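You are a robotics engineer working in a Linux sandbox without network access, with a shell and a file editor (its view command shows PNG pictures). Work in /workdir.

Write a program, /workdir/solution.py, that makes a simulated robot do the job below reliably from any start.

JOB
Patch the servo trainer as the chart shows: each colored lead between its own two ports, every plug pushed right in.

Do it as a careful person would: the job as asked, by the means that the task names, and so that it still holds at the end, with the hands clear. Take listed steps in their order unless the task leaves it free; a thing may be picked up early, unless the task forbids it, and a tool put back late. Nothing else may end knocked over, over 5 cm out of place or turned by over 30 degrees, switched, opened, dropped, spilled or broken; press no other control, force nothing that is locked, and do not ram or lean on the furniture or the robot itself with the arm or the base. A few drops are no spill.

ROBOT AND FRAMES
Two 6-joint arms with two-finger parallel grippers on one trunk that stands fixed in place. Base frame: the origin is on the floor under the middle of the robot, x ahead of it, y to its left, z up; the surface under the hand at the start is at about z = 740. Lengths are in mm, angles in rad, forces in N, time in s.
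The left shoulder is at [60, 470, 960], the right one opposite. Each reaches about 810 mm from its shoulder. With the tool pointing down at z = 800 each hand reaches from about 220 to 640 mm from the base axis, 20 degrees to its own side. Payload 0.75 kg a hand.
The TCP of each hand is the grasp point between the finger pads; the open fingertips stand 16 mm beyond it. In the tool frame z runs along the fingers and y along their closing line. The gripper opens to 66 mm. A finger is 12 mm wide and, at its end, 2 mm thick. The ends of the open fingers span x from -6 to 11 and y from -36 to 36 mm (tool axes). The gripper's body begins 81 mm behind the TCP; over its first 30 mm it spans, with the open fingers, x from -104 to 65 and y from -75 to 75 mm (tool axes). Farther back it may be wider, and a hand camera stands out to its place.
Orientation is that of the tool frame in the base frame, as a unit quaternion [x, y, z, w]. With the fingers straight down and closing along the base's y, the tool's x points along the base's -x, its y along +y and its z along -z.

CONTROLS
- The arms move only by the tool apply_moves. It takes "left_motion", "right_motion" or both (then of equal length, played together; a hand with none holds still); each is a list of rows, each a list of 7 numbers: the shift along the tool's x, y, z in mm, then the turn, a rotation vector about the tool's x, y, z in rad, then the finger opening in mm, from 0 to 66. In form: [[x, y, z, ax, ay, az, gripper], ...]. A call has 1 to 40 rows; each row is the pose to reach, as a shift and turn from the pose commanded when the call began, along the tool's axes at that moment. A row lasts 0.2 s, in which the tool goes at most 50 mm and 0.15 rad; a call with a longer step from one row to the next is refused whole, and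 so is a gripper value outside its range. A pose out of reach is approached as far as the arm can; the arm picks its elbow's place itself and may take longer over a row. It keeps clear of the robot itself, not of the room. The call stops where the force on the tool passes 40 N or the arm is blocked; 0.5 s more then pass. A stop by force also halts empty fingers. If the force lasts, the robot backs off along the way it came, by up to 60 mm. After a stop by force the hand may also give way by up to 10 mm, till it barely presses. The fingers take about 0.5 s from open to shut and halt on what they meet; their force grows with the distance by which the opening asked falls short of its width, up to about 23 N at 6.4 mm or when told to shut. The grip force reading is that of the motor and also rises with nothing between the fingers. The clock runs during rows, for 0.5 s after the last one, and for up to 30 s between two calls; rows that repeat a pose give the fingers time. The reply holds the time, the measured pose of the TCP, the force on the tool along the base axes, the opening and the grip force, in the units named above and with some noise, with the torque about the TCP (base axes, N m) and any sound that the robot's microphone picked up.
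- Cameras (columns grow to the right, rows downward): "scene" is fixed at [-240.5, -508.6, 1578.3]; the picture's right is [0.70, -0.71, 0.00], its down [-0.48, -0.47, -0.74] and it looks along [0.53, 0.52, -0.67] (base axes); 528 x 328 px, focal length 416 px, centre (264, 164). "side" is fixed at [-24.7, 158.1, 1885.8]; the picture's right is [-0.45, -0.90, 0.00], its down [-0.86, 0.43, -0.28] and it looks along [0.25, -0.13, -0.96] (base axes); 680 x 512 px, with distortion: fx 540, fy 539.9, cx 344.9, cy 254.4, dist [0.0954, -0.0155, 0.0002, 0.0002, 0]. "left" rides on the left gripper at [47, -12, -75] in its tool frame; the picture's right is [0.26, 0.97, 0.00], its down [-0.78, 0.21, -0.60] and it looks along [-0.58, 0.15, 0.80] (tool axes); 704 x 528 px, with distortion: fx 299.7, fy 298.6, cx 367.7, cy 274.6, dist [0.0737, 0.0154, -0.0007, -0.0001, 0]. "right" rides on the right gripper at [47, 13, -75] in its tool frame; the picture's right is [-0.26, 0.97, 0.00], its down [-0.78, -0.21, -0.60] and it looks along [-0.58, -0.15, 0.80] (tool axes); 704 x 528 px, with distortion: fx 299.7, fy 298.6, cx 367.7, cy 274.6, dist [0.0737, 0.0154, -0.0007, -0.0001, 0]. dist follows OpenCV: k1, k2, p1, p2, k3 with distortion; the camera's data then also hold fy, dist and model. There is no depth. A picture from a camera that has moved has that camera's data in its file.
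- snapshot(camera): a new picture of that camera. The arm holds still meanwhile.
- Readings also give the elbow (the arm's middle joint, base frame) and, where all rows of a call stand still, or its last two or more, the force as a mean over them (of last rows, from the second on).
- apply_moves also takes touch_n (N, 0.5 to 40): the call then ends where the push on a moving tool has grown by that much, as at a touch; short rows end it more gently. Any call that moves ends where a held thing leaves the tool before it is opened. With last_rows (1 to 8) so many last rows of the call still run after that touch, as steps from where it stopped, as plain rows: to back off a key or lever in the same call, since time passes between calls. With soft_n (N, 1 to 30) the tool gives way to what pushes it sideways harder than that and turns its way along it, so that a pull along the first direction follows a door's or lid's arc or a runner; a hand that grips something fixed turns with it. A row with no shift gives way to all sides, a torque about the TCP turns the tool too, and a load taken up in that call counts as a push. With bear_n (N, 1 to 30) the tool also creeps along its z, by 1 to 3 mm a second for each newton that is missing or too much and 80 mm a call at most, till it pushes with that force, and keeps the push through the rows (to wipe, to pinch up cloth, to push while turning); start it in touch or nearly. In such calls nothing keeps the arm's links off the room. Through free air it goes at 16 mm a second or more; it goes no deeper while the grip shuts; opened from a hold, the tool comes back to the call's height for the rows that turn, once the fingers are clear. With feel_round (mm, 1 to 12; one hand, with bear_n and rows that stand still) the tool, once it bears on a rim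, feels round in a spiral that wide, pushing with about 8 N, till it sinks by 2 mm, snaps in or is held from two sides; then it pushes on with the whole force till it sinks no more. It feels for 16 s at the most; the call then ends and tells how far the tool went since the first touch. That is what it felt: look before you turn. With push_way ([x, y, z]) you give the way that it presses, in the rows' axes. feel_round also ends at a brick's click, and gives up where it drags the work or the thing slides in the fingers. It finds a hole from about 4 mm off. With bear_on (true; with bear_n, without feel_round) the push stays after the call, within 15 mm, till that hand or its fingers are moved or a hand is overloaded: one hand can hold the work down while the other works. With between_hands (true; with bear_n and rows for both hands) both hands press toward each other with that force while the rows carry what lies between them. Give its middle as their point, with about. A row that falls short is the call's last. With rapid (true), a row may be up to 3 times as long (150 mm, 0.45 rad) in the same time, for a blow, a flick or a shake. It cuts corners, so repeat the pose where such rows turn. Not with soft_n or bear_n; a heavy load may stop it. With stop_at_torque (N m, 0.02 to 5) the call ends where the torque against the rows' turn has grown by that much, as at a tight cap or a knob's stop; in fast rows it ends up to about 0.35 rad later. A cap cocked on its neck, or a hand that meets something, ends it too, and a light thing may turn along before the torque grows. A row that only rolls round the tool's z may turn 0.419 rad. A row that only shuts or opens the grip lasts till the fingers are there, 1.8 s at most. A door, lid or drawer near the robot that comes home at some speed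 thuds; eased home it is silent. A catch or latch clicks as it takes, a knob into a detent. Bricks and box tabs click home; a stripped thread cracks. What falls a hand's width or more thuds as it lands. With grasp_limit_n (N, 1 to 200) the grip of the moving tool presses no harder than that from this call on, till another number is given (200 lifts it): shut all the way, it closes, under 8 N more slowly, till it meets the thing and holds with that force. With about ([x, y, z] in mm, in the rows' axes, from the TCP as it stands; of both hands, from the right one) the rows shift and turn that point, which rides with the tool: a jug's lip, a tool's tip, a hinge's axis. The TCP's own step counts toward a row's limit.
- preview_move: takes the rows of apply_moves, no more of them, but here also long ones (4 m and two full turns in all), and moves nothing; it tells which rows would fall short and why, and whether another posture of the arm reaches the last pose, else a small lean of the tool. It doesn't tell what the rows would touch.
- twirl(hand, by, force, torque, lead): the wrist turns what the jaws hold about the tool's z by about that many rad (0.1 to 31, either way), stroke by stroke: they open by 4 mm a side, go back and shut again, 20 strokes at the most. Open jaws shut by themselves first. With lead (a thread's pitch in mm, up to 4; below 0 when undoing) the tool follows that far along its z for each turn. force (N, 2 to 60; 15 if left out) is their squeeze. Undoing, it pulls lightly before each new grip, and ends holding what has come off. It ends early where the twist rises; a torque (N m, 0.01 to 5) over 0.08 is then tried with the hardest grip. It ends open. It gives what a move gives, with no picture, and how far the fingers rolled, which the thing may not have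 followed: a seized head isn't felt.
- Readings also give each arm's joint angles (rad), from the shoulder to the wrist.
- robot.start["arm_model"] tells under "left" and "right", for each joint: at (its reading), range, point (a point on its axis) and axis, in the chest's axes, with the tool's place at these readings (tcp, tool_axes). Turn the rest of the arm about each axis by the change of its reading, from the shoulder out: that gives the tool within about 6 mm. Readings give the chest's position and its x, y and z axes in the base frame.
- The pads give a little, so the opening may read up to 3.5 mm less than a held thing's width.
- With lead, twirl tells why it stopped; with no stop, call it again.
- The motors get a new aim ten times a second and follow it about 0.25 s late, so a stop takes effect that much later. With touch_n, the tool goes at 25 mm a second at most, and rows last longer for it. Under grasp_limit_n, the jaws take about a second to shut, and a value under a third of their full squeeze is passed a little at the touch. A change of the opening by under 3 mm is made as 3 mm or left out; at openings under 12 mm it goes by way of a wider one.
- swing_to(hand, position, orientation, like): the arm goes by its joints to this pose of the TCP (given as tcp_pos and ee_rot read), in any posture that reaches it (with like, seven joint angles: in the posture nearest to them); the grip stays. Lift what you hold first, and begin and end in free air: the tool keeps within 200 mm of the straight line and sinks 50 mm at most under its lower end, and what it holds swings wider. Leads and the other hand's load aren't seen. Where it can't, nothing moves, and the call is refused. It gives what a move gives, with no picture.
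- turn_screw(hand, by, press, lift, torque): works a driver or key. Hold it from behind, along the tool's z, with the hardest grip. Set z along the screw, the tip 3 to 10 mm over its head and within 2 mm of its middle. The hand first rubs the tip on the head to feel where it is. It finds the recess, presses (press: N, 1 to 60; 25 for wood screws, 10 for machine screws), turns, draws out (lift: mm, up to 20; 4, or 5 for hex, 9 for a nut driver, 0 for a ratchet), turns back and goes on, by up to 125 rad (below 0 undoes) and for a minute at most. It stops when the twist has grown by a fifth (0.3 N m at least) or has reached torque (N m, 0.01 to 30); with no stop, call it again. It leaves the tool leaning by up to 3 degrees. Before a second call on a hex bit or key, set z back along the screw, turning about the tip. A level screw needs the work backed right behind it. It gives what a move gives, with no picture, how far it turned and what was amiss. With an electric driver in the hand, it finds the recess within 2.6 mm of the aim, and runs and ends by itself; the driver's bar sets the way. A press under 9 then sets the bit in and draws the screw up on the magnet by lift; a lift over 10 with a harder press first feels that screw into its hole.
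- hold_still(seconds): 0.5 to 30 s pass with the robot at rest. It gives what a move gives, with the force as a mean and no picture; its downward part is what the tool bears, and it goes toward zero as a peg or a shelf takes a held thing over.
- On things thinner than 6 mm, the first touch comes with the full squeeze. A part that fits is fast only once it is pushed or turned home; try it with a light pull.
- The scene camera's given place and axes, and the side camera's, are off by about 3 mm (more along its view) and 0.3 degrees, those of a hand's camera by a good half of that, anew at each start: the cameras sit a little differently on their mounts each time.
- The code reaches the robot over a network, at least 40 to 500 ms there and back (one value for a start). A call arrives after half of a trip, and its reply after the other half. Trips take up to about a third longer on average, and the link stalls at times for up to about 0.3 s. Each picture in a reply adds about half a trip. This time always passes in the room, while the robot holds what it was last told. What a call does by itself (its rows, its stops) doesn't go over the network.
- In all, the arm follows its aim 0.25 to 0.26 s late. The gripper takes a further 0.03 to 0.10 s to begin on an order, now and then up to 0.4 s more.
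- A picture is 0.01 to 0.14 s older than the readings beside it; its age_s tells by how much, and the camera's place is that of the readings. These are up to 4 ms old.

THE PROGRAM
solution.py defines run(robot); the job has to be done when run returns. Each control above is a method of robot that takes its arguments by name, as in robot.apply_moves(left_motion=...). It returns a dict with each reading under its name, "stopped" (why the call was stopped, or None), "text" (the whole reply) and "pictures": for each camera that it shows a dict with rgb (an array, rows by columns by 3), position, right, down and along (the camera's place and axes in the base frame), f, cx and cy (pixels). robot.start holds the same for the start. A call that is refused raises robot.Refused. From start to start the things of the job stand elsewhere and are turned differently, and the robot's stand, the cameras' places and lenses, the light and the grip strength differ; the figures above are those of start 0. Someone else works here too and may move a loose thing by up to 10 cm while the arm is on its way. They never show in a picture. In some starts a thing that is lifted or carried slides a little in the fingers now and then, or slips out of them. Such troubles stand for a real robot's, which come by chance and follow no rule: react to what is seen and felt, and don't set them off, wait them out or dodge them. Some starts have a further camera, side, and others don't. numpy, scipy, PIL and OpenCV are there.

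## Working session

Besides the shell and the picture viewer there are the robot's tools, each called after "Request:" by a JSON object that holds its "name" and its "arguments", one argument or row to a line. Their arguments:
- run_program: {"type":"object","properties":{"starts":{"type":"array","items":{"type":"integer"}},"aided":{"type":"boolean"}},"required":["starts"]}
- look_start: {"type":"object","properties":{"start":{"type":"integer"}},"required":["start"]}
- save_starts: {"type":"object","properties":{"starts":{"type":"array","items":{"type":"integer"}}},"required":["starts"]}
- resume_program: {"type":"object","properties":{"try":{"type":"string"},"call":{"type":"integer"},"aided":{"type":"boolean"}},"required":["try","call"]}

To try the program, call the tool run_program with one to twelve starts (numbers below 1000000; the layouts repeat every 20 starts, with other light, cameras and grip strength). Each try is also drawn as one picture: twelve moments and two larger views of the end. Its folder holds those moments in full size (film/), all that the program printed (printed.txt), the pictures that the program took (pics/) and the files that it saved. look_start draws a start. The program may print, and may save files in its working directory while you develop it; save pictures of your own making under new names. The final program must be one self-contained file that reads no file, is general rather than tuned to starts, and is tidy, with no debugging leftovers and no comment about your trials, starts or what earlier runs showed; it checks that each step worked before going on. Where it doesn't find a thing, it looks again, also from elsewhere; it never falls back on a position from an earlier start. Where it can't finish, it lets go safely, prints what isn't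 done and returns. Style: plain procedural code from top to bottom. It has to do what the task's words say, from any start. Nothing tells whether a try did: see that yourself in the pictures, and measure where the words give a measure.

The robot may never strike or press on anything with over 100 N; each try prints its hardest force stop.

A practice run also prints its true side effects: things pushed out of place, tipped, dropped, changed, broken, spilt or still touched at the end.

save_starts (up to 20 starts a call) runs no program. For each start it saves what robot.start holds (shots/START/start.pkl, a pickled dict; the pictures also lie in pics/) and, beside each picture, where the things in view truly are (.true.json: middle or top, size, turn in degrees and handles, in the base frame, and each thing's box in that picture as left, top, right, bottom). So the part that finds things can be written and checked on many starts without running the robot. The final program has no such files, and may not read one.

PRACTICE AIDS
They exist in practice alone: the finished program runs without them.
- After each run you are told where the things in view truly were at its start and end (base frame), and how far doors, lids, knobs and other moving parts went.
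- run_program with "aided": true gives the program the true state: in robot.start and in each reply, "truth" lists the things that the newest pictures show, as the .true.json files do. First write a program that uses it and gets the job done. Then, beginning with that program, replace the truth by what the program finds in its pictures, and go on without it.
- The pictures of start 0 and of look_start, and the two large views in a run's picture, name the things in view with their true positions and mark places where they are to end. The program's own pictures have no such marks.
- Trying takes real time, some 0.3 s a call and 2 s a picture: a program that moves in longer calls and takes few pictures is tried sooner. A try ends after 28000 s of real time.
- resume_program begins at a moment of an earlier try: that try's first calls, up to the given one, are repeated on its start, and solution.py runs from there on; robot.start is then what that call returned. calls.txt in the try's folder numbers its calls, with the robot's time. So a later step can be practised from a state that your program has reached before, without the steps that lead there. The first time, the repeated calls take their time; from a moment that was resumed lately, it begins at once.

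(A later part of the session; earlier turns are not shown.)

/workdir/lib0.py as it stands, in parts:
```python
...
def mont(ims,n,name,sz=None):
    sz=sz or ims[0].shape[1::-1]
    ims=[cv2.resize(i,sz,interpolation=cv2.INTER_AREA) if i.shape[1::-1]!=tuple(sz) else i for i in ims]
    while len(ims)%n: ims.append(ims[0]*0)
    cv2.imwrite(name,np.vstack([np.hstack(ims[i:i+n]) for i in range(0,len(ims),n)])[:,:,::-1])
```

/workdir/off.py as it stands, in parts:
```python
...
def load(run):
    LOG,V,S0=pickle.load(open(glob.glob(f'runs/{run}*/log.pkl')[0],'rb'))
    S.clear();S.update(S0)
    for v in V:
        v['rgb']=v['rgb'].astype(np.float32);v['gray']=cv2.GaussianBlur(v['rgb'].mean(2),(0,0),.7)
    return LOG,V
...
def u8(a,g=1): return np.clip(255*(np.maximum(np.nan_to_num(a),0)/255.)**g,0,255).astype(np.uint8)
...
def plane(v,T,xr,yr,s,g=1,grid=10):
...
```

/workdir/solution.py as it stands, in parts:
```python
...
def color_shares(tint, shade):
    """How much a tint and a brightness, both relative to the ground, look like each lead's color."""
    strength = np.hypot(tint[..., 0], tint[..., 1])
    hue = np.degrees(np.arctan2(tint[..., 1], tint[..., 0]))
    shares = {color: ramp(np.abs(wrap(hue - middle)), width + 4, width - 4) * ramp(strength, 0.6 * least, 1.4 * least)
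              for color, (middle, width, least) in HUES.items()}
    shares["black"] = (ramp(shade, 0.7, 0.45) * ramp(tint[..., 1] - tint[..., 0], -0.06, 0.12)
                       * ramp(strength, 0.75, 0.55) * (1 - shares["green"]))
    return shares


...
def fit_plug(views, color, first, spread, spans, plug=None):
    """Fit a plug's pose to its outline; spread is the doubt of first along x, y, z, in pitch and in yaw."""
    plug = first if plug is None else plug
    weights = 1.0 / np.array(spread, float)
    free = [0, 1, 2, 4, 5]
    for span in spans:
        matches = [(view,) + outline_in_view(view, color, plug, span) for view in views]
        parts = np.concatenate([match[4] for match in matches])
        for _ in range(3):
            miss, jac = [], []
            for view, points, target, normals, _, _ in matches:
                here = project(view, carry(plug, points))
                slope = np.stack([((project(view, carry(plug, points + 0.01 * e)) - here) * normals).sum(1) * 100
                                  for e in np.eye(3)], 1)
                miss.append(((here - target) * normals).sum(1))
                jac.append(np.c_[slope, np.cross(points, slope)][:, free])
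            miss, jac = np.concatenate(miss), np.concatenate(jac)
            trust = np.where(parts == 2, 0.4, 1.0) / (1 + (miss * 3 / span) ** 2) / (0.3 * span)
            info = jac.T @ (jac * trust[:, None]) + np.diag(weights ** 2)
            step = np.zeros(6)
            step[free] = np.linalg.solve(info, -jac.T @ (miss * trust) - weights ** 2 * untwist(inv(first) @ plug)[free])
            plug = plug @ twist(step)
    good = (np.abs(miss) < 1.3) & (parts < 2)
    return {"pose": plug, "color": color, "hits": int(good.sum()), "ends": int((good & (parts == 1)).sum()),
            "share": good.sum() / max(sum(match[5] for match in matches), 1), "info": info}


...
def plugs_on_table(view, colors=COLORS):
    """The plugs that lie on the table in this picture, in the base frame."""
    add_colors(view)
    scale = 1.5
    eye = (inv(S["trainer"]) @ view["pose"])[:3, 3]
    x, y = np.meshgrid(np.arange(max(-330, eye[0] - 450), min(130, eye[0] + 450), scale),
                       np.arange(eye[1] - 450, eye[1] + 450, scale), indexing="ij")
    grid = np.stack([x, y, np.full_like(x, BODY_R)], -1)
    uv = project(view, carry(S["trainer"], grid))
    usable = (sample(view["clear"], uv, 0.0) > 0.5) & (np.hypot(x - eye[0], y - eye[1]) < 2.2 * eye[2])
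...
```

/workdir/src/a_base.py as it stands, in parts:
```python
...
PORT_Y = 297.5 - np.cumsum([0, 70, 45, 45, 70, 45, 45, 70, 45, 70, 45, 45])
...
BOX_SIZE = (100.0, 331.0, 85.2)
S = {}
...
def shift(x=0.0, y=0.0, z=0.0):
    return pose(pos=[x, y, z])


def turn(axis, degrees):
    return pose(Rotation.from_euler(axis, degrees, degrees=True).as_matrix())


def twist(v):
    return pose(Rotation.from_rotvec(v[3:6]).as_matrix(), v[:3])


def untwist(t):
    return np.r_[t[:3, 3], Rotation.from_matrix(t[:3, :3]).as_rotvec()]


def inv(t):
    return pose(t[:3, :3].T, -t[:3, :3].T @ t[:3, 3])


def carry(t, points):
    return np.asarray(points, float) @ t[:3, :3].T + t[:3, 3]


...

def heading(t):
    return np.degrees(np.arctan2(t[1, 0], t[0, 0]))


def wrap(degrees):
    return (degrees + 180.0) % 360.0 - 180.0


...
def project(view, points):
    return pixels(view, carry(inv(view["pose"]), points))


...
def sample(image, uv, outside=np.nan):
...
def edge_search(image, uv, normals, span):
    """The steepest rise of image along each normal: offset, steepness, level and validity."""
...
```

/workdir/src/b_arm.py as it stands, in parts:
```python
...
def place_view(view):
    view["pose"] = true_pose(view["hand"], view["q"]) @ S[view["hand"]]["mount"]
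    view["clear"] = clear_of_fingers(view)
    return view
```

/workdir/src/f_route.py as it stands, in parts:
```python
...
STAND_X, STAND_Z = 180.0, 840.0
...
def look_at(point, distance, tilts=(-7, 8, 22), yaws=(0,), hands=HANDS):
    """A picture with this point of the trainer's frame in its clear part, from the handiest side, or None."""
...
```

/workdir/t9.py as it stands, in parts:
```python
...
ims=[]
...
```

```bash
cd /workdir; cat > src/e_plug.py <<'EOF'


# ---------------------------------------------------------------- seeing the plugs

HUES = {"red": (3, 19, 0.35), "orange": (-42, 21, 0.3), "yellow": (-82, 16, 0.35),
        "green": (-163, 28, 0.22), "blue": (122, 25, 0.5)}
COLORS = tuple(HUES) + ("black",)
BODY_R, BODY_HALF, PIN_R, PIN_TIP, TAIL = 7.0, 17.0, 3.0, 47.0, -27.0
SIDES, ENDS, PIN = range(3)


def ramp(x, low, high):
    return np.clip((x - low) / (high - low), 0, 1)


def color_masks(relative):
    """How much each pixel, given relative to the ground's color, looks like each lead."""
    level = np.log(np.maximum(relative, 0) + 0.035)
    red, blue = level[..., 0] - level[..., 1], level[..., 2] - level[..., 1]
    strength, hue, shade = np.hypot(red, blue), np.degrees(np.arctan2(blue, red)), relative.mean(-1)
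    masks = {color: ramp(np.abs(wrap(hue - middle)), width + 4, width - 4) * ramp(strength, 0.6 * least, 1.4 * least)
             for color, (middle, width, least) in HUES.items()}
    masks["black"] = (ramp(shade, 0.65, 0.45) * np.maximum(ramp(blue - red, 0.0, 0.15), ramp(shade, 0.25, 0.15))
                      * ramp(strength, 0.75, 0.55) * (1 - masks["green"]))
    return {color: mask.astype(np.float32) for color, mask in masks.items()}


def add_colors(view):
    """Add the colors relative to the table's, and a mask for each lead, to a view."""
    if "masks" in view:
        return
    rgb = cv2.GaussianBlur(view["rgb"], (0, 0), 0.6)
    x, y = np.meshgrid(np.arange(-270, -15, 6), np.arange(-480, 480, 6))
    uv = project(view, carry(S["trainer"], np.stack([x, y, 0 * x], -1)))
    table = sample(rgb, uv[sample(view["clear"], uv, 0.0) > 0.99])
    if len(table) > 80:
        S[view["hand"]]["table"] = np.median(table[table.sum(1) >= np.median(table.sum(1))], axis=0)
    view["relative"] = rgb / S[view["hand"]]["table"]
    view["masks"] = color_masks(view["relative"])


def color_signal(view, color):
    """A picture that is high on this lead and, for the bright colors, zero on the table and its shadows."""
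    relative = view["relative"]
    if color == "black":
        return -0.5 * np.log(relative.mean(2) + 0.1)
    hue = np.radians(HUES[color][0])
    return relative @ np.float32([np.cos(hue), -np.cos(hue) - np.sin(hue), np.sin(hue)])


def plug_outline(eye):
    """Points of a plug's outline as seen from eye, with their outward ways, their tangents and their parts."""
    toward, away = np.arctan2(eye[2], eye[1]), np.hypot(eye[1], eye[2])
    rows = []

    def radial(angle):
        return np.array([0, np.cos(angle), np.sin(angle)])

    for part, radius, stations in ((SIDES, BODY_R, np.linspace(-15, 15, 12)), (PIN, PIN_R, np.linspace(22, 43, 8))):
        for side in (-1, 1):
            out = radial(toward + side * np.arccos(min(radius / away, 1.0)))
            rows += [[[x, 0, 0] + radius * out, out, [1, 0, 0], [part] * 3] for x in stations]
    for end in (-1, 1):
        for angle in toward + (end * eye[0] > BODY_HALF) * np.pi + np.linspace(-1.2, 1.2, 13):
            rows.append([[end * BODY_HALF, 0, 0] + BODY_R * radial(angle), [end, 0, 0], radial(angle + np.pi / 2), [ENDS] * 3])
    ball = np.array([PIN_TIP - 2.7, 0, 0])
    across = radial(toward + np.pi / 2)
    ahead = np.cross(across, eye - ball) / np.linalg.norm(eye - ball)
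    ahead *= np.sign(ahead[0])
    for angle in np.linspace(-0.6, 0.6, 5):
        out = ahead * np.cos(angle) + across * np.sin(angle)
        rows.append([ball + PIN_R * out, out, across * np.cos(angle) - ahead * np.sin(angle), [PIN] * 3])
    points, outs, ways, parts = np.array(rows, float).transpose(1, 0, 2)
    parts, rays = parts[:, 0], points - eye
    nearest = points - rays * ((points[:, 1:] * rays[:, 1:]).sum(1) / (rays[:, 1:] ** 2).sum(1))[:, None]
    hidden = (parts == ENDS) & (np.hypot(nearest[:, 1], nearest[:, 2]) < 4.8) & ((points[:, 0] < 0) | (eye[0] > BODY_HALF))
    hidden |= (parts == PIN) & (points[:, 0] - rays[:, 0] * BODY_R / away < BODY_HALF + 2)
    return points[~hidden], outs[~hidden], ways[~hidden], parts[~hidden]


def outline_in_view(view, color, signal, plug, span):
    """Match a plug's outline to the picture: points, their pixels, normals and parts, and how many are in sight."""
    points, outs, ways, parts = plug_outline((inv(plug) @ view["pose"])[:3, 3])
    uv = project(view, carry(plug, points))
    along = project(view, carry(plug, points + 0.1 * ways)) - uv
    normals = np.c_[-along[:, 1], along[:, 0]] / (np.linalg.norm(along, axis=1)[:, None] + 1e-9)
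    normals *= np.sign(((project(view, carry(plug, points + 0.1 * outs)) - uv) * normals).sum(1))[:, None]
    clear = sample(view["clear"], uv, 0.0) > 0.99
    offset, peak, _, ok = edge_search(-signal, uv, normals, span)
    inside = sample(view["masks"][color], uv + (offset[:, None] - 2.5) * normals, 0.0)
    ok &= (peak > 0.035) & (inside > 0.25) & (parts != PIN)
    if span <= 4:
        darker, lighter = (edge_search(way * view["gray"], uv, normals, span) for way in (1, -1))
        pin_offset, pin_peak, _, pin_ok = np.where(darker[1] > 0.7 * lighter[1], darker, lighter)
        offset = np.where(parts == PIN, pin_offset, offset)
        ok |= (parts == PIN) & (pin_ok > 0) & (pin_peak > 4)
    ok &= clear
    return points[ok], (uv + offset[:, None] * normals)[ok], normals[ok], parts[ok], int((clear & (parts != PIN)).sum())


def fit_plug(view, color, first, spread, spans, pin_weight=0.1, plug=None):
    """Fit a plug's pose to its outline; spread is the doubt of first along x, y, z, in pitch and in yaw."""
    add_colors(view)
    signal = color_signal(view, color)
    plug = first if plug is None else plug
    weights = 1.0 / np.array(spread, float)
    free = [0, 1, 2, 4, 5]
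    for span in spans:
        points, target, normals, parts, in_sight = outline_in_view(view, color, signal, plug, span)
        for _ in range(3):
            here = project(view, carry(plug, points))
            slope = np.stack([((project(view, carry(plug, points + 0.01 * e)) - here) * normals).sum(1) * 100
                              for e in np.eye(3)], 1)
            miss, jac = ((here - target) * normals).sum(1), np.c_[slope, np.cross(points, slope)][:, free]
            trust = np.where(parts == PIN, pin_weight, 1.0) / (1 + (miss * 2.5 / span) ** 2) / span ** 2
            step = np.zeros(6)
            step[free] = np.linalg.solve(jac.T @ (jac * trust[:, None]) + np.diag(weights ** 2),
                                         -jac.T @ (miss * trust) - weights ** 2 * untwist(inv(first) @ plug)[free])
            plug = plug @ twist(step)
    good = np.abs(miss) < 1.4
    hits = int((good & (parts != PIN)).sum())
    return {"pose": plug, "color": color, "hits": hits, "share": hits / max(in_sight, 1),
            "ends": int((good & (parts == ENDS)).sum()), "pin": int((good & (parts == PIN)).sum())}


def hits_box(eye, points, low, high):
    """Which rays from eye through the points pass through a box."""
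    rays = np.where(np.abs(points - eye) < 1e-6, 1e-6, points - eye)
    a, b = (np.array(low) - eye) / rays, (np.array(high) - eye) / rays
    return np.minimum(a, b).max(-1) < np.maximum(a, b).min(-1)


MAP_STEP = 1.5
MAP_X, MAP_Y = np.meshgrid(np.arange(-360, 120, MAP_STEP), np.arange(-680, 680, MAP_STEP), indexing="ij")


def flat_masks(view, height):
    """The leads' masks laid onto a level plane over the table, and where the view shows that plane."""
    add_colors(view)
    eye = (inv(S["trainer"]) @ view["pose"])[:3, 3]
    grid = np.stack([MAP_X, MAP_Y, np.full_like(MAP_X, height)], -1)
    near = (np.hypot(MAP_X - eye[0], MAP_Y - eye[1]) < 1.6 * eye[2]) & (MAP_X + S["trainer"][0, 3] > 170)
    uv = np.full(MAP_X.shape + (2,), -9.0)
    uv[near] = project(view, carry(S["trainer"], grid[near]))
    shown = sample(view["clear"], uv, 0.0) > 0.5
    shown[shown] = ~hits_box(eye, grid[shown], (0, -BOX_SIZE[1], height - 1), BOX_SIZE)
    return {color: sample(mask, uv, 0.0) * shown for color, mask in view["masks"].items()}, shown


def plugs_on_table(view, colors=COLORS):
    """The plugs that lie on the table in this picture, in the base frame."""
    flats, shown = flat_masks(view, BODY_R)
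    along, across = np.meshgrid(np.arange(-15, 15.1, 3), np.arange(-5, 5.1, 2.5))
    body = np.c_[along.ravel(), across.ravel()]
    flanks = np.array([(a, b) for a in np.arange(-15, 15.1, 5) for b in (-13.0, 13.0)])
    shoulders = np.array([(a, b) for a in (-26.0, 26.0) for b in (-7.0, 7.0)])
    tries = np.stack(np.meshgrid(np.arange(-8, 9), np.arange(-8, 9), np.arange(0, 180, 7.5)), -1).reshape(-1, 3)
    cos, sin = np.cos(np.radians(tries[:, 2:])), np.sin(np.radians(tries[:, 2:]))
    plugs = []

    def filled(flat, i, j, marks):
        return sample(flat, np.stack([j + tries[:, 1:2] + (sin * marks[:, 0] + cos * marks[:, 1]) / MAP_STEP,
                                      i + tries[:, :1] + (cos * marks[:, 0] - sin * marks[:, 1]) / MAP_STEP], -1), 0.0).mean(1)

    for color in colors:
        flat = flats[color]
        thick = cv2.GaussianBlur(flat, (0, 0), 4.0 / MAP_STEP) - 0.7 * cv2.GaussianBlur(flat, (0, 0), 20.0 / MAP_STEP)
        for _ in range(8):
            i, j = np.unravel_index(thick.argmax(), thick.shape)
            if thick[i, j] < 0.4:
                break
            thick[max(i - 12, 0):i + 13, max(j - 12, 0):j + 13] = 0
            score = filled(flat, i, j, body) - 0.6 * filled(flat, i, j, flanks) - 0.3 * filled(flat, i, j, shoulders)
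            if score.max() < 0.35:
                continue
            di, dj, yaw = tries[score.argmax()]
            guess = shift(MAP_X[i, j] + di * MAP_STEP, MAP_Y[i, j] + dj * MAP_STEP, BODY_R) @ turn("z", yaw)
            plug = settle_plug(view, color, S["trainer"] @ guess)
            if plug and all(apart(plug["pose"], known["pose"]) > 12 for known in plugs):
                plugs.append(plug)
    return plugs


def cord_score(view, color, plug):
    """How much the picture shows a cord behind this plug, and none where its pin would end."""
    def band(stations, width):
        uv = project(view, carry(plug, [[[a, b, -1] for b in np.linspace(-width, width, 15)] for a in stations]))
        shown = sample(view["clear"], uv[:, 7], 0.0) > 0.5
        return (sample(view["masks"][color], uv, 0.0).max(1) - 0.5) @ shown / len(stations)

    near, far = np.arange(26, 46, 2.0), np.arange(56, 76, 2.0)
    if color == "black":
        return band(-far, 16) - band(far, 16) + 0.5 * (band(-near, 5) - band(near, 5))
    return band(-near, 5) - band(near, 5)


def settle_plug(view, color, guess):
    """Fit a plug that lies on the table, and tell which way its pin points."""
    size = view["f"][0] / apart(guess, view["pose"])
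    wide = max(int(5 * size), 5)
    plug = fit_plug(view, color, guess, (10, 10, 0.5, 0.01, 0.3), (wide, max(wide // 2, 5), 5))["pose"]
    score = cord_score(view, color, plug)
    plug = plug @ turn("z", 180 * (score < 0))
    fit = fit_plug(view, color, plug, (5, 5, 1.5, 0.04, 0.2), (4, 3, 2, 2))
    fit.update(sure=abs(score), size=size)
    return fit if fit["hits"] >= 20 and fit["share"] > 0.55 and fit["ends"] >= 3 else None
EOF
python3 - <<'EOF'
p='/workdir/src/a_base.py';s=open(p).read()
s=s.replace('''def heading(t):''','''def apart(a, b):
    return np.linalg.norm(a[:3, 3] - b[:3, 3])


def heading(t):''')
open(p,'w').write(s)
EOF
cat > t21.py <<'EOF'
exec(open('off.py').read())
L=pickle.load(open('layouts.pkl','rb'))
for s in eval(sys.argv[1]):
    LOG,V=load(f'012_start{s}');l=L[s%20];F=np.r_[l['face'],740]
    tr={(c,i):np.array(p)-F for c in COLORS if c!='orange' for i,p in enumerate(l[c])};got={k:[] for k in tr};bad=[];ora=[];t0=time.time()
    for k,v in enumerate(V):
        place_view(v)
        for p in plugs_on_table(v):
            T=inv(S['trainer'])@p['pose'];m=carry(T,[10,0,0])
            if p['color']=='orange':ora.append((k,m[:2].round(),round(heading(T))));continue
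            key=min((q for q in tr if q[0]==p['color']),key=lambda q:np.linalg.norm(tr[q]-m));e=m-tr[key]
            if np.linalg.norm(e)>12:bad.append((k,p['color'],m.round(),p['hits'],round(p['share'],2),round(p['sure'],2),round(p['size'],1),round(np.linalg.norm(e))))
            else:got[key].append((k,e,p))
    print(s,round(time.time()-t0),'s')
    for key,g in got.items():print('  ',key,'survey',sum(k>=14 for k,_,_ in g),' '.join(f"{k}:({e[0]:.0f},{e[1]:.0f},{e[2]:.1f})" for k,e,p in g if p['size']>1.3))
    for b in bad:print('  BAD',b)
    print('  orange',len(ora),sorted({(int(o[1][1]//40),int(o[2]//40)) for o in ora}))
EOF
python3 t21.py '(20,32)'
```

```text
20 12 s
   ('red', 0) survey 2 
   ('red', 1) survey 3 
   ('yellow', 0) survey 4 9:(1,0,-0.2) 13:(1,0,0.0)
   ('yellow', 1) survey 3 
   ('green', 0) survey 4 
   ('green', 1) survey 3 
   ('blue', 0) survey 3 
   ('blue', 1) survey 2 
   ('black', 0) survey 0 
   ('black', 1) survey 3 3:(0,2,-0.2) 5:(-0,-0,-0.5)
  BAD (4, 'black', array([-301.,  105.,    7.]), 33, 0.77, np.float32(0.51), np.float64(0.9), 101)
  BAD (4, 'black', array([-301.,  147.,    7.]), 28, 0.78, np.float32(0.22), np.float64(1.0), 103)
  BAD (11, 'black', array([-300., -209.,    7.]), 27, 0.63, np.float32(0.65), np.float64(0.9), 345)
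  BAD (11, 'black', array([-299., -228.,    7.]), 27, 0.63, np.float32(0.45), np.float64(1.0), 364)
  BAD (19, 'black', array([-174.,  406.,    7.]), 36, 1.0, np.float32(0.13), np.float64(0.6), 21)
  BAD (22, 'black', array([-175.,  407.,    7.]), 36, 1.0, np.float32(0.11), np.float64(0.8), 21)
  orange 12 [(-10, -3), (8, 2)]
32 11 s
   ('red', 0) survey 2 
   ('red', 1) survey 2 3:(0,1,-0.1) 5:(0,-1,-0.6)
   ('yellow', 0) survey 3 12:(-0,0,-0.4) 13:(-0,1,0.5)
   ('yellow', 1) survey 2 
   ('green', 0) survey 4 
   ('green', 1) survey 4 13:(-0,1,-0.5)
   ('blue', 0) survey 2 
   ('blue', 1) survey 2 
   ('black', 0) survey 1 
   ('black', 1) survey 2 2:(-1,-1,0.4) 3:(-0,1,0.4)
  BAD (6, 'black', array([-127.,  213.,    7.]), 41, 0.95, np.float32(0.07), np.float64(1.2), 19)
  BAD (15, 'black', array([  45., -679.,    7.]), 24, 0.56, np.float32(1.34), np.float64(0.6), 890)
  BAD (16, 'black', array([  14., -631.,    7.]), 26, 0.6, np.float32(0.73), np.float64(0.5), 838)
  BAD (19, 'black', array([-113.,  475.,    7.]), 36, 1.0, np.float32(0.27), np.float64(0.6), 21)
  BAD (19, 'black', array([-126.,  212.,    7.]), 38, 0.88, np.float32(0.23), np.float64(0.7), 19)
  BAD (22, 'black', array([-114.,  476.,    7.]), 36, 1.0, np.float32(0.08), np.float64(0.7), 20)
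  BAD (23, 'black', array([-128.,  214.,    7.]), 24, 0.89, np.float32(0.01), np.float64(0.7), 20)
  orange 12 [(-8, -3), (-8, -2), (9, 1), (10, 2)]
numpy/_core/fromnumeric.py:3860: RuntimeWarning: Mean of empty slice.
  return _methods._mean(a, axis=axis, dtype=dtype,
numpy/_core/_methods.py:136: RuntimeWarning: invalid value encountered in divide
  ret = um.true_divide(
```

```bash
cd /workdir; cat > t22.py <<'EOF'
exec(open('off.py').read())
L=pickle.load(open('layouts.pkl','rb'));ims=[]
for s in (20,24,27,29,32,36):
    LOG,V=load(f'012_start{s}');l=L[s%20];F=np.r_[l['face'],740]
    for k in (19,22):
        v=place_view(V[k]);add_colors(v)
        P=plugs_on_table(v,['black'])
        for p in P[:1]:
            T=p['pose'];X,Y=np.meshgrid(np.arange(-90,90,.7),np.arange(-25,25,.7));uv=project(v,carry(T,np.stack([X,Y,0*X],-1)))
            ims.append(np.vstack([u8(sample(v['rgb'],uv,0.),.7),np.dstack([u8(255*sample(v['masks']['black'],uv,0.))]*3)]))
mont(ims,4,'v/a.png')
EOF
python3 t22.py 2>/dev/null
```

```text
(no output)
```

View /workdir/v/a.png

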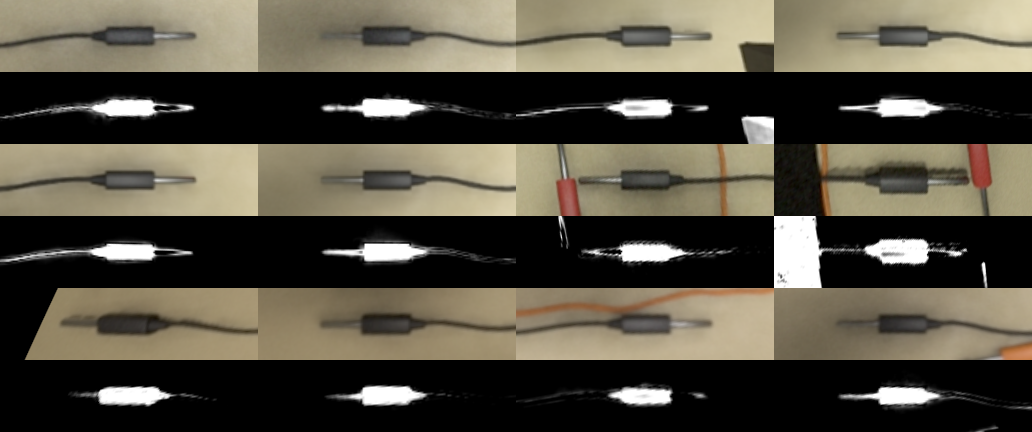

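```bash
cd /workdir; python3 - <<'EOF'
p='/workdir/src/e_plug.py';s=open(p).read()
s=s.replace('''    masks["black"] = (ramp(shade, 0.65, 0.45) * np.maximum(ramp(blue - red, 0.0, 0.15), ramp(shade, 0.25, 0.15))
                      * ramp(strength, 0.75, 0.55) * (1 - masks["green"]))
''','''    dark = (ramp(shade, 0.65, 0.45) * np.maximum(ramp(blue - red, 0.0, 0.15), ramp(shade, 0.25, 0.15))
            * ramp(strength, 0.75, 0.55) * (1 - masks["green"]))
    ridge = cv2.morphologyEx(level.max(-1), cv2.MORPH_BLACKHAT, np.ones((7, 7), np.uint8))
    colored = cv2.dilate(np.max(list(masks.values()), axis=0), np.ones((7, 7), np.uint8))
    masks["black"] = np.maximum(dark, ramp(ridge, 0.25, 0.55) * (1 - colored))
''')
s=s.replace('''    near, far = np.arange(26, 46, 2.0), np.arange(56, 76, 2.0)
    if color == "black":
        return band(-far, 16) - band(far, 16) + 0.5 * (band(-near, 5) - band(near, 5))
    return band(-near, 5) - band(near, 5)''','''    stations, width = (np.arange(54, 76, 2.0), 12) if color == "black" else (np.arange(26, 46, 2.0), 5)
    return band(-stations, width) - band(stations, width)''')
s=s.replace("np.linspace(-width, width, 15)","np.linspace(-width, width, 21)")
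s=s.replace(" < 1.6 * eye[2]) & (MAP_X + S[\"trainer\"][0, 3] > 170)"," < 1.6 * eye[2]").replace("near = (np.hypot(MAP_X","near = np.hypot(MAP_X")
s=s.replace('''    table = sample(rgb, uv[sample(view["clear"], uv, 0.0) > 0.99])
''','''    table = sample(rgb, uv[sample(view["clear"], uv, 0.0) > 0.99])
    table = table[np.isfinite(table).all(1)]
''')
s=s.replace("    flats, shown = flat_masks(view, BODY_R)","    flats = flat_masks(view, BODY_R)[0]")
open(p,'w').write(s)
EOF
python3 t21.py '(20,24,27,29,32,36)' 2>&1 | cut -c1-150 | grep -v "survey [2-9] $"
```

```text
20 12 s
   ('yellow', 0) survey 4 9:(1,0,-0.2) 13:(1,0,0.0)
   ('black', 1) survey 3 3:(0,2,-0.2) 5:(-0,-0,-0.5)
  BAD (4, 'black', array([-301.,   95.,    7.]), 27, 0.63, np.float32(0.5), np.float64(0.9), 103)
  BAD (4, 'black', array([-301.,  150.,    7.]), 30, 0.83, np.float32(0.35), np.float64(1.0), 104)
  BAD (11, 'black', array([-299., -210.,    7.]), 27, 0.63, np.float32(0.5), np.float64(0.9), 346)
  orange 12 [(-10, -3), (8, 2)]
24 12 s
   ('yellow', 0) survey 4 5:(-0,1,-0.1)
   ('blue', 1) survey 0 
   ('black', 1) survey 3 6:(-0,-0,-0.2)
  BAD (11, 'black', array([  48., -361.,    7.]), 20, 0.56, np.float32(0.25), np.float64(1.0), 483)
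  orange 10 [(-9, -3), (9, 2)]
27 11 s
   ('red', 1) survey 2 3:(1,1,-0.7) 5:(1,-1,-0.8)
   ('yellow', 0) survey 4 13:(-1,0,-0.1)
   ('green', 0) survey 3 4:(-0,-0,-0.4)
   ('black', 1) survey 3 3:(1,1,-0.0) 5:(0,-1,-0.2)
  BAD (4, 'black', array([-302.,   38.,    7.]), 26, 0.6, np.float32(0.5), np.float64(0.9), 122)
  BAD (4, 'black', array([-302.,   72.,    7.]), 28, 0.65, np.float32(0.09), np.float64(1.0), 110)
  BAD (11, 'yellow', array([ -85., -234.,    7.]), 25, 0.58, np.float32(0.0), np.float64(0.9), 45)
  BAD (11, 'black', array([-301., -343.,    7.]), 28, 0.78, np.float32(0.5), np.float64(1.0), 453)
  BAD (11, 'black', array([-301., -279.,    7.]), 32, 0.74, np.float32(0.45), np.float64(1.0), 392)
  orange 15 [(-8, -3), (10, 2)]
29 12 s
   ('red', 1) survey 3 3:(0,1,-1.1)
   ('yellow', 0) survey 4 9:(-0,-0,-0.4) 13:(0,0,0.1)
   ('green', 0) survey 3 3:(2,1,-0.2)
   ('black', 1) survey 3 6:(-1,-0,-0.5)
  BAD (4, 'black', array([-301.,  208.,    7.]), 20, 0.56, np.float32(0.19), np.float64(1.0), 143)
  BAD (16, 'black', array([  -5., -634.,    7.]), 20, 0.57, np.float32(0.02), np.float64(0.4), 765)
  orange 9 [(-8, -3), (10, 2)]
32 12 s
   ('red', 1) survey 2 3:(0,1,-0.1) 5:(0,-1,-0.6)
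   ('yellow', 0) survey 3 12:(-0,0,-0.4) 13:(-0,1,0.5)
   ('green', 1) survey 4 13:(-0,1,-0.5)
   ('black', 1) survey 4 2:(-1,-1,0.4) 3:(-1,1,0.2)
  BAD (15, 'black', array([  45., -679.,    7.]), 24, 0.56, np.float32(0.93), np.float64(0.6), 890)
  BAD (16, 'black', array([  14., -631.,    7.]), 26, 0.6, np.float32(0.5), np.float64(0.5), 838)
  orange 12 [(-8, -3), (-8, -2), (9, 1), (10, 2)]
36 11 s
   ('red', 1) survey 3 3:(0,1,-0.7)
   ('yellow', 0) survey 2 12:(1,1,-0.5)
   ('black', 1) survey 3 5:(0,-0,-0.1) 6:(-1,-1,-0.1)
  BAD (14, 'yellow', array([-200.,  -50.,    7.]), 20, 0.59, np.float32(0.5), np.float64(0.6), 17)
  BAD (14, 'black', array([-184., -679.,    7.]), 21, 0.58, np.float32(0.93), np.float64(0.6), 799)
  BAD (15, 'black', array([  61., -636.,    7.]), 24, 0.56, np.float32(0.66), np.float64(0.6), 779)
  BAD (15, 'black', array([  44., -637.,    7.]), 30, 0.7, np.float32(0.65), np.float64(0.6), 776)
  orange 5 [(-10, -3), (-9, 2), (8, 2)]
```

```bash
cd /workdir; cat > t23.py <<'EOF'
exec(open('off.py').read())
LOG,V=load('012_start24');ims=[]
_s=settle_plug
for k in (14,16):
    v=place_view(V[k]);add_colors(v);P=plugs_on_table(v);print([(p['color'],p['hits'],round(p['share'],2),p['pin'],p['ends']) for p in P])
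    ims+=[u8(v['rgb'],.7)[:300],np.dstack([u8(255*v['masks'][c]) for c in('yellow','orange','blue')])[:300]]
mont(ims,2,'v/a.png')
EOF
python3 t23.py 2>/dev/null
```

```text
[('orange', 36, 1.0, 16, 12), ('yellow', 36, 1.0, 19, 12), ('yellow', 40, 0.93, 17, 16), ('green', 41, 0.95, 17, 17)]
[('red', 30, 0.83, 14, 7), ('yellow', 43, 1.0, 19, 19), ('yellow', 43, 1.0, 21, 19), ('green', 40, 0.93, 13, 16), ('blue', 26, 0.6, 19, 14), ('black', 35, 0.97, 7, 11)]
```

View /workdir/v/a.png

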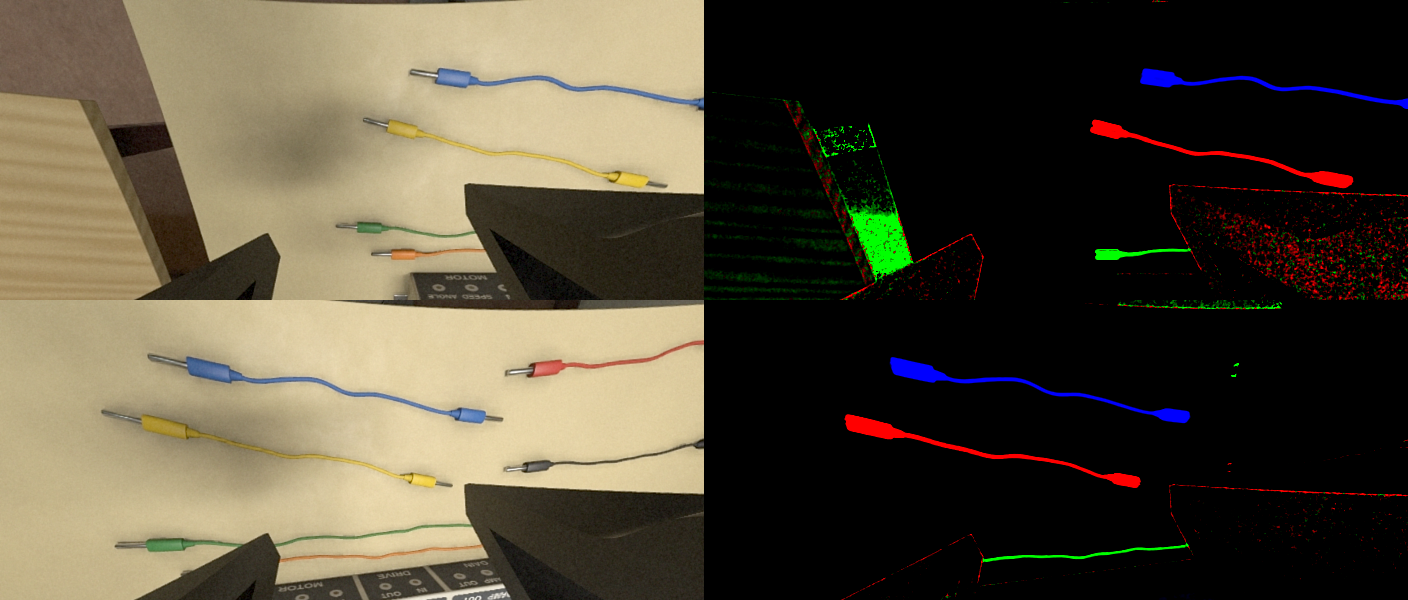

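```bash
cd /workdir; cat > t24.py <<'EOF'
exec(open('off.py').read())
L=pickle.load(open('layouts.pkl','rb'));R={}
_f=fit_plug
def fit_plug(view,color,first,spread,spans,**k):
    f=_f(view,color,first,spread,spans,**k)
    if len(spans)==4:
        sig=color_signal(view,color);pts,t,n,parts,ins=outline_in_view(view,color,sig,f['pose'],3)
        m=((t-project(view,carry(f['pose'],pts)))*n).sum(1);size=view['f'][0]/apart(f['pose'],view['pose'])
        if f['pin']>=6 and f['hits']>10:R.setdefault((color,size>1.2),[]).append((np.median(m[parts==0]),np.median(m[parts==1]),f['share'],(parts<2).sum()/ins))
    return f
for s in (20,24,27,29,32,36):
    LOG,V=load(f'012_start{s}')
    for v in V[2:]:plugs_on_table(place_view(v))
for k in sorted(R):a=np.array(R[k]);print(k,len(a),np.nanmean(a,0),np.nanstd(a,0))
EOF
python3 t24.py 2>/dev/null
```

```text
('black', np.False_) 96 [-0.21 -0.3   0.87  0.88] [0.38 0.32 0.22 0.21]
('black', np.True_) 35 [ 0.24 -0.12  0.67  0.71] [0.44 0.68 0.19 0.18]
('blue', np.False_) 55 [-0.96 -0.44  0.67  0.9 ] [0.22 0.48 0.12 0.09]
('blue', np.True_) 8 [-0.13 -0.09  0.45  0.56] [0.25 0.19 0.05 0.14]
('green', np.False_) 142 [-0.35 -0.27  0.72  0.77] [0.29 0.53 0.22 0.21]
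('green', np.True_) 27 [-0.33 -0.38  0.53  0.63] [0.61 0.66 0.14 0.13]
('orange', np.False_) 167 [ 0.06 -0.03  0.72  0.76] [0.34 0.52 0.28 0.27]
('orange', np.True_) 44 [0.13 0.17 0.48 0.51] [0.36 0.68 0.2  0.23]
('red', np.False_) 63 [-0.51 -0.25  0.87  0.9 ] [0.27 0.29 0.14 0.13]
('red', np.True_) 22 [-0.49  0.09  0.68  0.7 ] [0.28 0.26 0.2  0.18]
('yellow', np.False_) 95 [-0.08 -0.2   0.87  0.91] [0.23 0.38 0.19 0.17]
('yellow', np.True_) 20 [ 0.18 -0.12  0.64  0.71] [0.3  0.55 0.17 0.21]
```

```bash
cd /workdir; python3 - <<'EOF'
p='/workdir/src/e_plug.py';s=open(p).read()
s=s.replace('''    return relative @ np.float32([np.cos(hue), -np.cos(hue) - np.sin(hue), np.sin(hue)])''','''    return relative @ np.float32([np.cos(hue), -np.cos(hue) - np.sin(hue), np.sin(hue)]) / (relative.mean(2) + 0.3)''')
open(p,'w').write(s)
EOF
sed -i "s/if f\['pin'\]>=6 and f\['hits'\]>10/if f['pin']>=6 and f['ends']>3 and f['hits']>10 and (parts<2).sum()>.75*ins/" t24.py; python3 t24.py 2>/dev/null
```

```text
('black', np.False_) 76 [-0.29 -0.4   0.98  0.99] [0.35 0.18 0.05 0.03]
('black', np.True_) 8 [-0.05 -0.28  0.91  0.96] [0.2  0.22 0.08 0.04]
('blue', np.False_) 54 [-0.75 -0.46  0.86  0.95] [0.09 0.29 0.07 0.06]
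('blue', np.True_) 3 [-0.58 -0.58  0.7   0.87] [0.25 0.37 0.07 0.03]
('green', np.False_) 91 [-0.42 -0.56  0.88  0.95] [0.28 0.26 0.11 0.06]
('green', np.True_) 6 [-0.6  -0.22  0.82  0.92] [0.08 0.08 0.1  0.05]
('orange', np.False_) 101 [ 0.12 -0.37  0.95  0.99] [0.38 0.24 0.08 0.05]
('orange', np.True_) 14 [ 0.62 -0.46  0.87  0.97] [0.45 0.18 0.1  0.07]
('red', np.False_) 59 [-0.73 -0.43  0.87  0.96] [0.2  0.26 0.1  0.06]
('red', np.True_) 11 [-0.75 -0.14  0.83  0.89] [0.28 0.11 0.15 0.06]
('yellow', np.False_) 88 [ 0.11 -0.29  0.95  0.99] [0.3  0.24 0.09 0.04]
('yellow', np.True_) 16 [ 0.53 -0.29  0.8   0.97] [0.37 0.26 0.13 0.04]
```

```bash
cd /workdir; python3 - <<'EOF'
p='/workdir/src/e_plug.py';s=open(p).read()
old=s[s.index("    plug = first if plug is None else plug\n"):s.index("    good = np.abs(miss) < 1.4")]
new='''    plug, bloom = first if plug is None else plug, 0.0
    weights = 1.0 / np.r_[spread, 0.5] ** 2
    free = [0, 1, 2, 4, 5]
    for span in spans:
        points, target, normals, parts, in_sight = outline_in_view(view, color, signal, plug, span)
        for _ in range(3):
            here = project(view, carry(plug, points))
            slope = np.stack([((project(view, carry(plug, points + 0.01 * e)) - here) * normals).sum(1) * 100
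                              for e in np.eye(3)], 1)
            miss = ((here - target) * normals).sum(1) + bloom * (parts != PIN)
            jac = np.c_[slope, np.cross(points, slope)[:, 1:], parts != PIN]
            trust = np.where(parts == PIN, pin_weight, 1.0) / (1 + (miss * 2.5 / span) ** 2) / span ** 2
            step = np.linalg.solve(jac.T @ (jac * trust[:, None]) + np.diag(weights),
                                   -jac.T @ (miss * trust) - weights * np.r_[untwist(inv(first) @ plug)[free], bloom])
            plug, bloom = plug @ twist(np.insert(step[:5], 3, 0)), bloom + step[5]
'''
s=s.replace(old,new)
s=s.replace('''    return fit if fit["hits"] >= 20 and fit["share"] > 0.55 and fit["ends"] >= 3 else None''','''    x, y = fit["pose"][:2, 3]
    plausible = fit["hits"] >= 20 and fit["share"] > 0.6 and fit["ends"] >= 3 and x > STAND_X + 2 and abs(y) < 610
    return fit if plausible else None''')
open(p,'w').write(s)
EOF
sed -i "s/round(p\['size'\],1),/round(p['size'],1),p['pin'],p['ends'],/" t21.py
python3 t21.py '(20,24,27,29,32,36)' 2>&1 | cut -c1-150 | grep -v "survey [2-9] "
```

```text
20 14 s
  orange 12 [(-10, -3), (8, 2)]
24 15 s
  BAD (14, 'black', array([-185., -636.,    7.]), 22, 0.61, np.float32(0.01), np.float64(0.6), 0, 8, 720)
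  orange 10 [(-9, -3), (9, 2)]
27 15 s
  BAD (11, 'yellow', array([ -81., -228.,    7.]), 26, 0.6, np.float32(0.0), np.float64(0.9), 6, 14, 38)
  orange 15 [(-8, -3), (10, 2)]
29 15 s
  orange 9 [(-8, -3), (10, 2)]
32 15 s
  orange 10 [(-8, -3), (-8, -2), (10, 2)]
36 13 s
  orange 6 [(-10, -3), (-9, 2), (8, 2)]
```

```bash
cd /workdir; cat > t25.py <<'EOF'
exec(open('off.py').read())
ims=[]
for s in (20,24,27,29,32,36):
    LOG,V=load(f'012_start{s}')
    for k in (18,21):
        v=place_view(V[k]);Y,Z=np.meshgrid(np.arange(400,-400,-1.5),np.arange(330,60,-1.5))
        uv=project(v,carry(S['trainer'],np.stack([245+0*Y,Y,Z],-1)))
        ims.append(u8(sample(v['rgb'],uv,0.)*sample(v['clear'],uv,0.)[...,None],.7))
mont(ims,2,'v/a.png')
EOF
python3 t25.py 2>/dev/null
```

```text
(no output)
```

View /workdir/v/a.png

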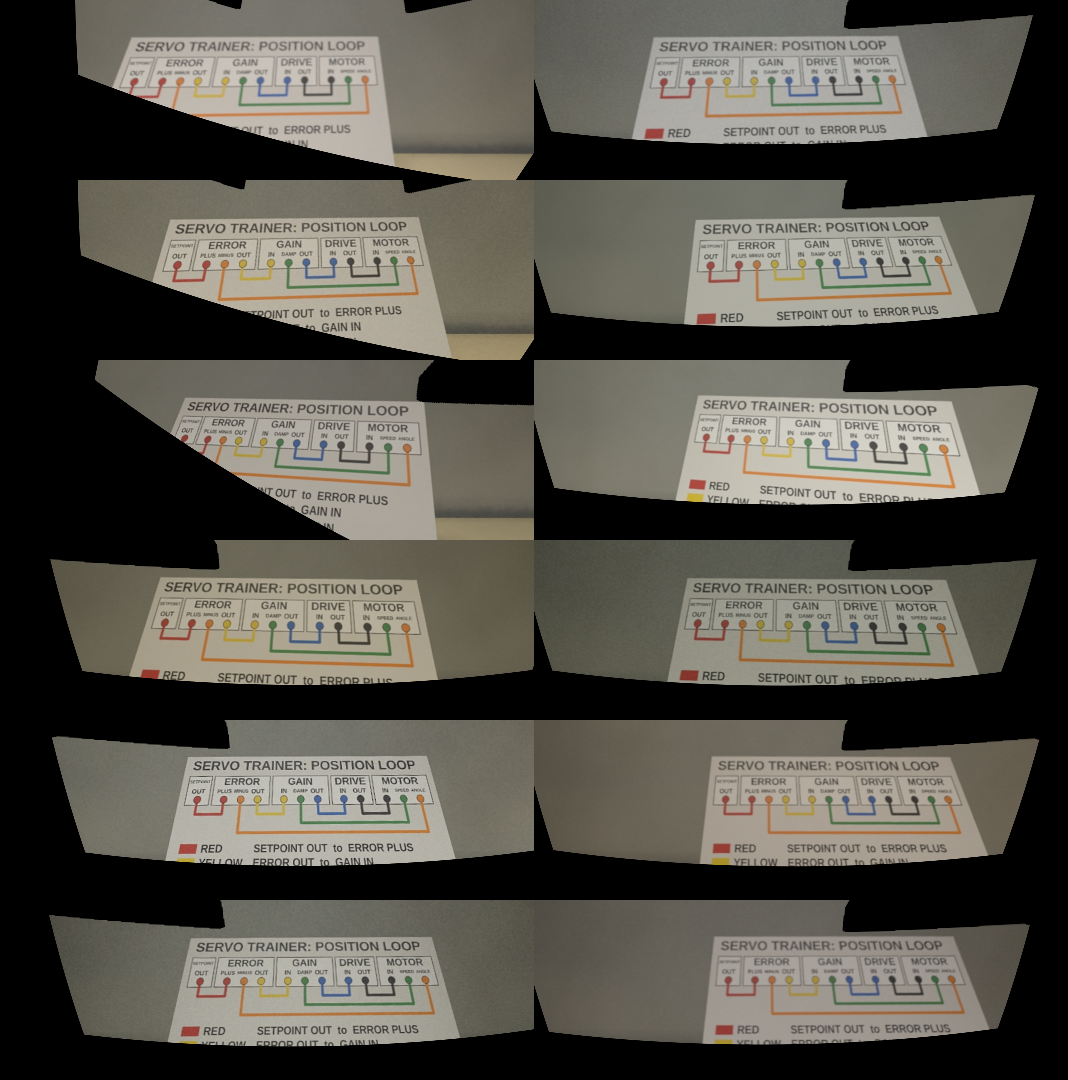

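```bash
cd /workdir; cat > src/h_chart.py <<'EOF'


# ---------------------------------------------------------------- the chart

CHART_X, CHART_Z = 245.0, 190.0


def wiring_in(view):
    """Each color's two ports, from the chart's row of dots, which is spaced like the ports; None if unreadable."""
    y, z = np.meshgrid(np.arange(450, -450, -1.0), np.arange(CHART_Z + 170, CHART_Z - 130, -1.0))
    uv = project(view, carry(S["trainer"], np.stack([np.full_like(y, CHART_X), y, z], -1)))
    rgb = cv2.GaussianBlur(sample(view["rgb"], uv, 0.0), (0, 0), 1.2) + 5
    ink = rgb / cv2.morphologyEx(rgb, cv2.MORPH_CLOSE, np.ones((25, 25), np.uint8))
    ink[sample(view["clear"], uv, 0.0) < 0.99] = 1.0
    red, blue = ink[..., 0] - ink[..., 1], ink[..., 2] - ink[..., 1]
    hue = np.degrees(np.arctan2(blue, red))
    nearest = np.argmin([np.abs(wrap(hue - middle)) for middle, _, _ in HUES.values()], axis=0)
    marks = [cv2.morphologyEx(((nearest == k) & (np.hypot(red, blue) > 0.17)).astype(np.uint8), cv2.MORPH_OPEN,
                              np.ones((3, 3), np.uint8)) for k in range(len(HUES))]
    rows, columns = y.shape
    lines = []
    for slope in np.arange(-0.16, 0.161, 0.005):
        across = np.clip((np.arange(rows)[:, None] + slope * (np.arange(columns) - columns / 2)).round().astype(int), 0, rows - 1)
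        sheared = np.array([mark[across, np.arange(columns)] for mark in marks])
        runs = (sheared[..., 1:] > sheared[..., :-1]).sum(-1)
        for row in np.flatnonzero((runs == 2).all(0) & (sheared.sum(-1) < 45).all(0)):
            lines.append((sheared[:, row].sum(), sheared[:, row], ink[across[row], np.arange(columns)].mean(1)))
    for _, profiles, shade in sorted(lines, key=lambda item: -item[0])[:20]:
        dots = sorted((np.mean(run), color) for profile, color in zip(profiles, HUES)
                      for run in ndimage.value_indices(ndimage.label(profile)[0], ignore_value=0).values())
        if len(dots) != 10:
            continue
        at, fits = np.array([column for column, _ in dots]), []
        for black in itertools.combinations(range(12), 2):
            others = np.delete(np.arange(12), black)
            a, b, c = np.linalg.lstsq(np.c_[PORT_Y[others], np.ones(10), -at * PORT_Y[others]], at, rcond=None)[0]
            expected = (a * PORT_Y + b) / (c * PORT_Y + 1)
            if np.interp(expected[list(black)], np.arange(columns), shade).max() < 0.6:
                fits.append((np.abs(expected[others] - at).max(), black, others))
        if fits and min(fit[0] for fit in fits) < 3.5:
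            _, black, others = min(fits, key=lambda fit: fit[0])
            return {"black": black, **{color: tuple(int(port) for port, dot in zip(others, dots) if dot[1] == color)
                                       for color in HUES}}
    return None


def read_chart():
    """Look at the chart, from other places too if need be, till two readings agree."""
    readings = []
    for y, distance, z in ((-40, 400, 0), (40, 400, 0), (0, 450, -30), (-120, 450, 0), (120, 450, 0), (0, 350, 30)):
        view = look_at((CHART_X, y, CHART_Z + z), distance, tilts=(60, 50, 70))
        wiring = view and wiring_in(view)
        if wiring and wiring in readings:
            return wiring
        readings += [wiring] if wiring else []
    return readings[0] if len(readings) == 1 else None
EOF
cat > t26.py <<'EOF'
exec(open('off.py').read())
for s in (20,24,27,29,32,36):
    LOG,V=load(f'012_start{s}');t=time.time()
    print(s,[(k,w and ''.join(f'{c[:3]}{p[0]}-{p[1]} ' for c,p in w.items())) for k in (0,7,18,21) for w in [wiring_in(place_view(V[k]))]],round(time.time()-t,1))
EOF
python3 t26.py
```

```text
20 [(0, 'bla8-9 red0-1 ora2-11 yel3-4 gre5-10 blu6-7 '), (7, None), (18, 'bla8-9 red0-1 ora2-11 yel3-4 gre5-10 blu6-7 '), (21, 'bla8-9 red0-1 ora2-11 yel3-4 gre5-10 blu6-7 ')] 2.1
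24 [(0, None), (7, None), (18, 'bla8-9 red0-1 ora2-11 yel3-4 gre5-10 blu6-7 '), (21, 'bla8-9 red0-1 ora2-11 yel3-4 gre5-10 blu6-7 ')] 2.2
27 [(0, 'bla8-9 red0-1 ora2-11 yel3-4 gre5-10 blu6-7 '), (7, None), (18, 'bla8-9 red0-1 ora2-11 yel3-4 gre5-10 blu6-7 '), (21, 'bla8-9 red0-1 ora2-11 yel3-4 gre5-10 blu6-7 ')] 2.1
29 [(0, None), (7, None), (18, 'bla8-9 red0-1 ora2-11 yel3-4 gre5-10 blu6-7 '), (21, 'bla8-9 red0-1 ora2-11 yel3-4 gre5-10 blu6-7 ')] 2.0
32 [(0, None), (7, 'bla8-9 red0-1 ora2-11 yel3-4 gre5-10 blu6-7 '), (18, 'bla8-9 red0-1 ora2-11 yel3-4 gre5-10 blu6-7 '), (21, 'bla8-9 red0-1 ora2-11 yel3-4 gre5-10 blu6-7 ')] 2.1
36 [(0, None), (7, None), (18, 'bla8-9 red0-1 ora2-11 yel3-4 gre5-10 blu6-7 '), (21, 'bla8-9 red0-1 ora2-11 yel3-4 gre5-10 blu6-7 ')] 2.0<string>:994: RuntimeWarning: overflow encountered in scalar negative
```

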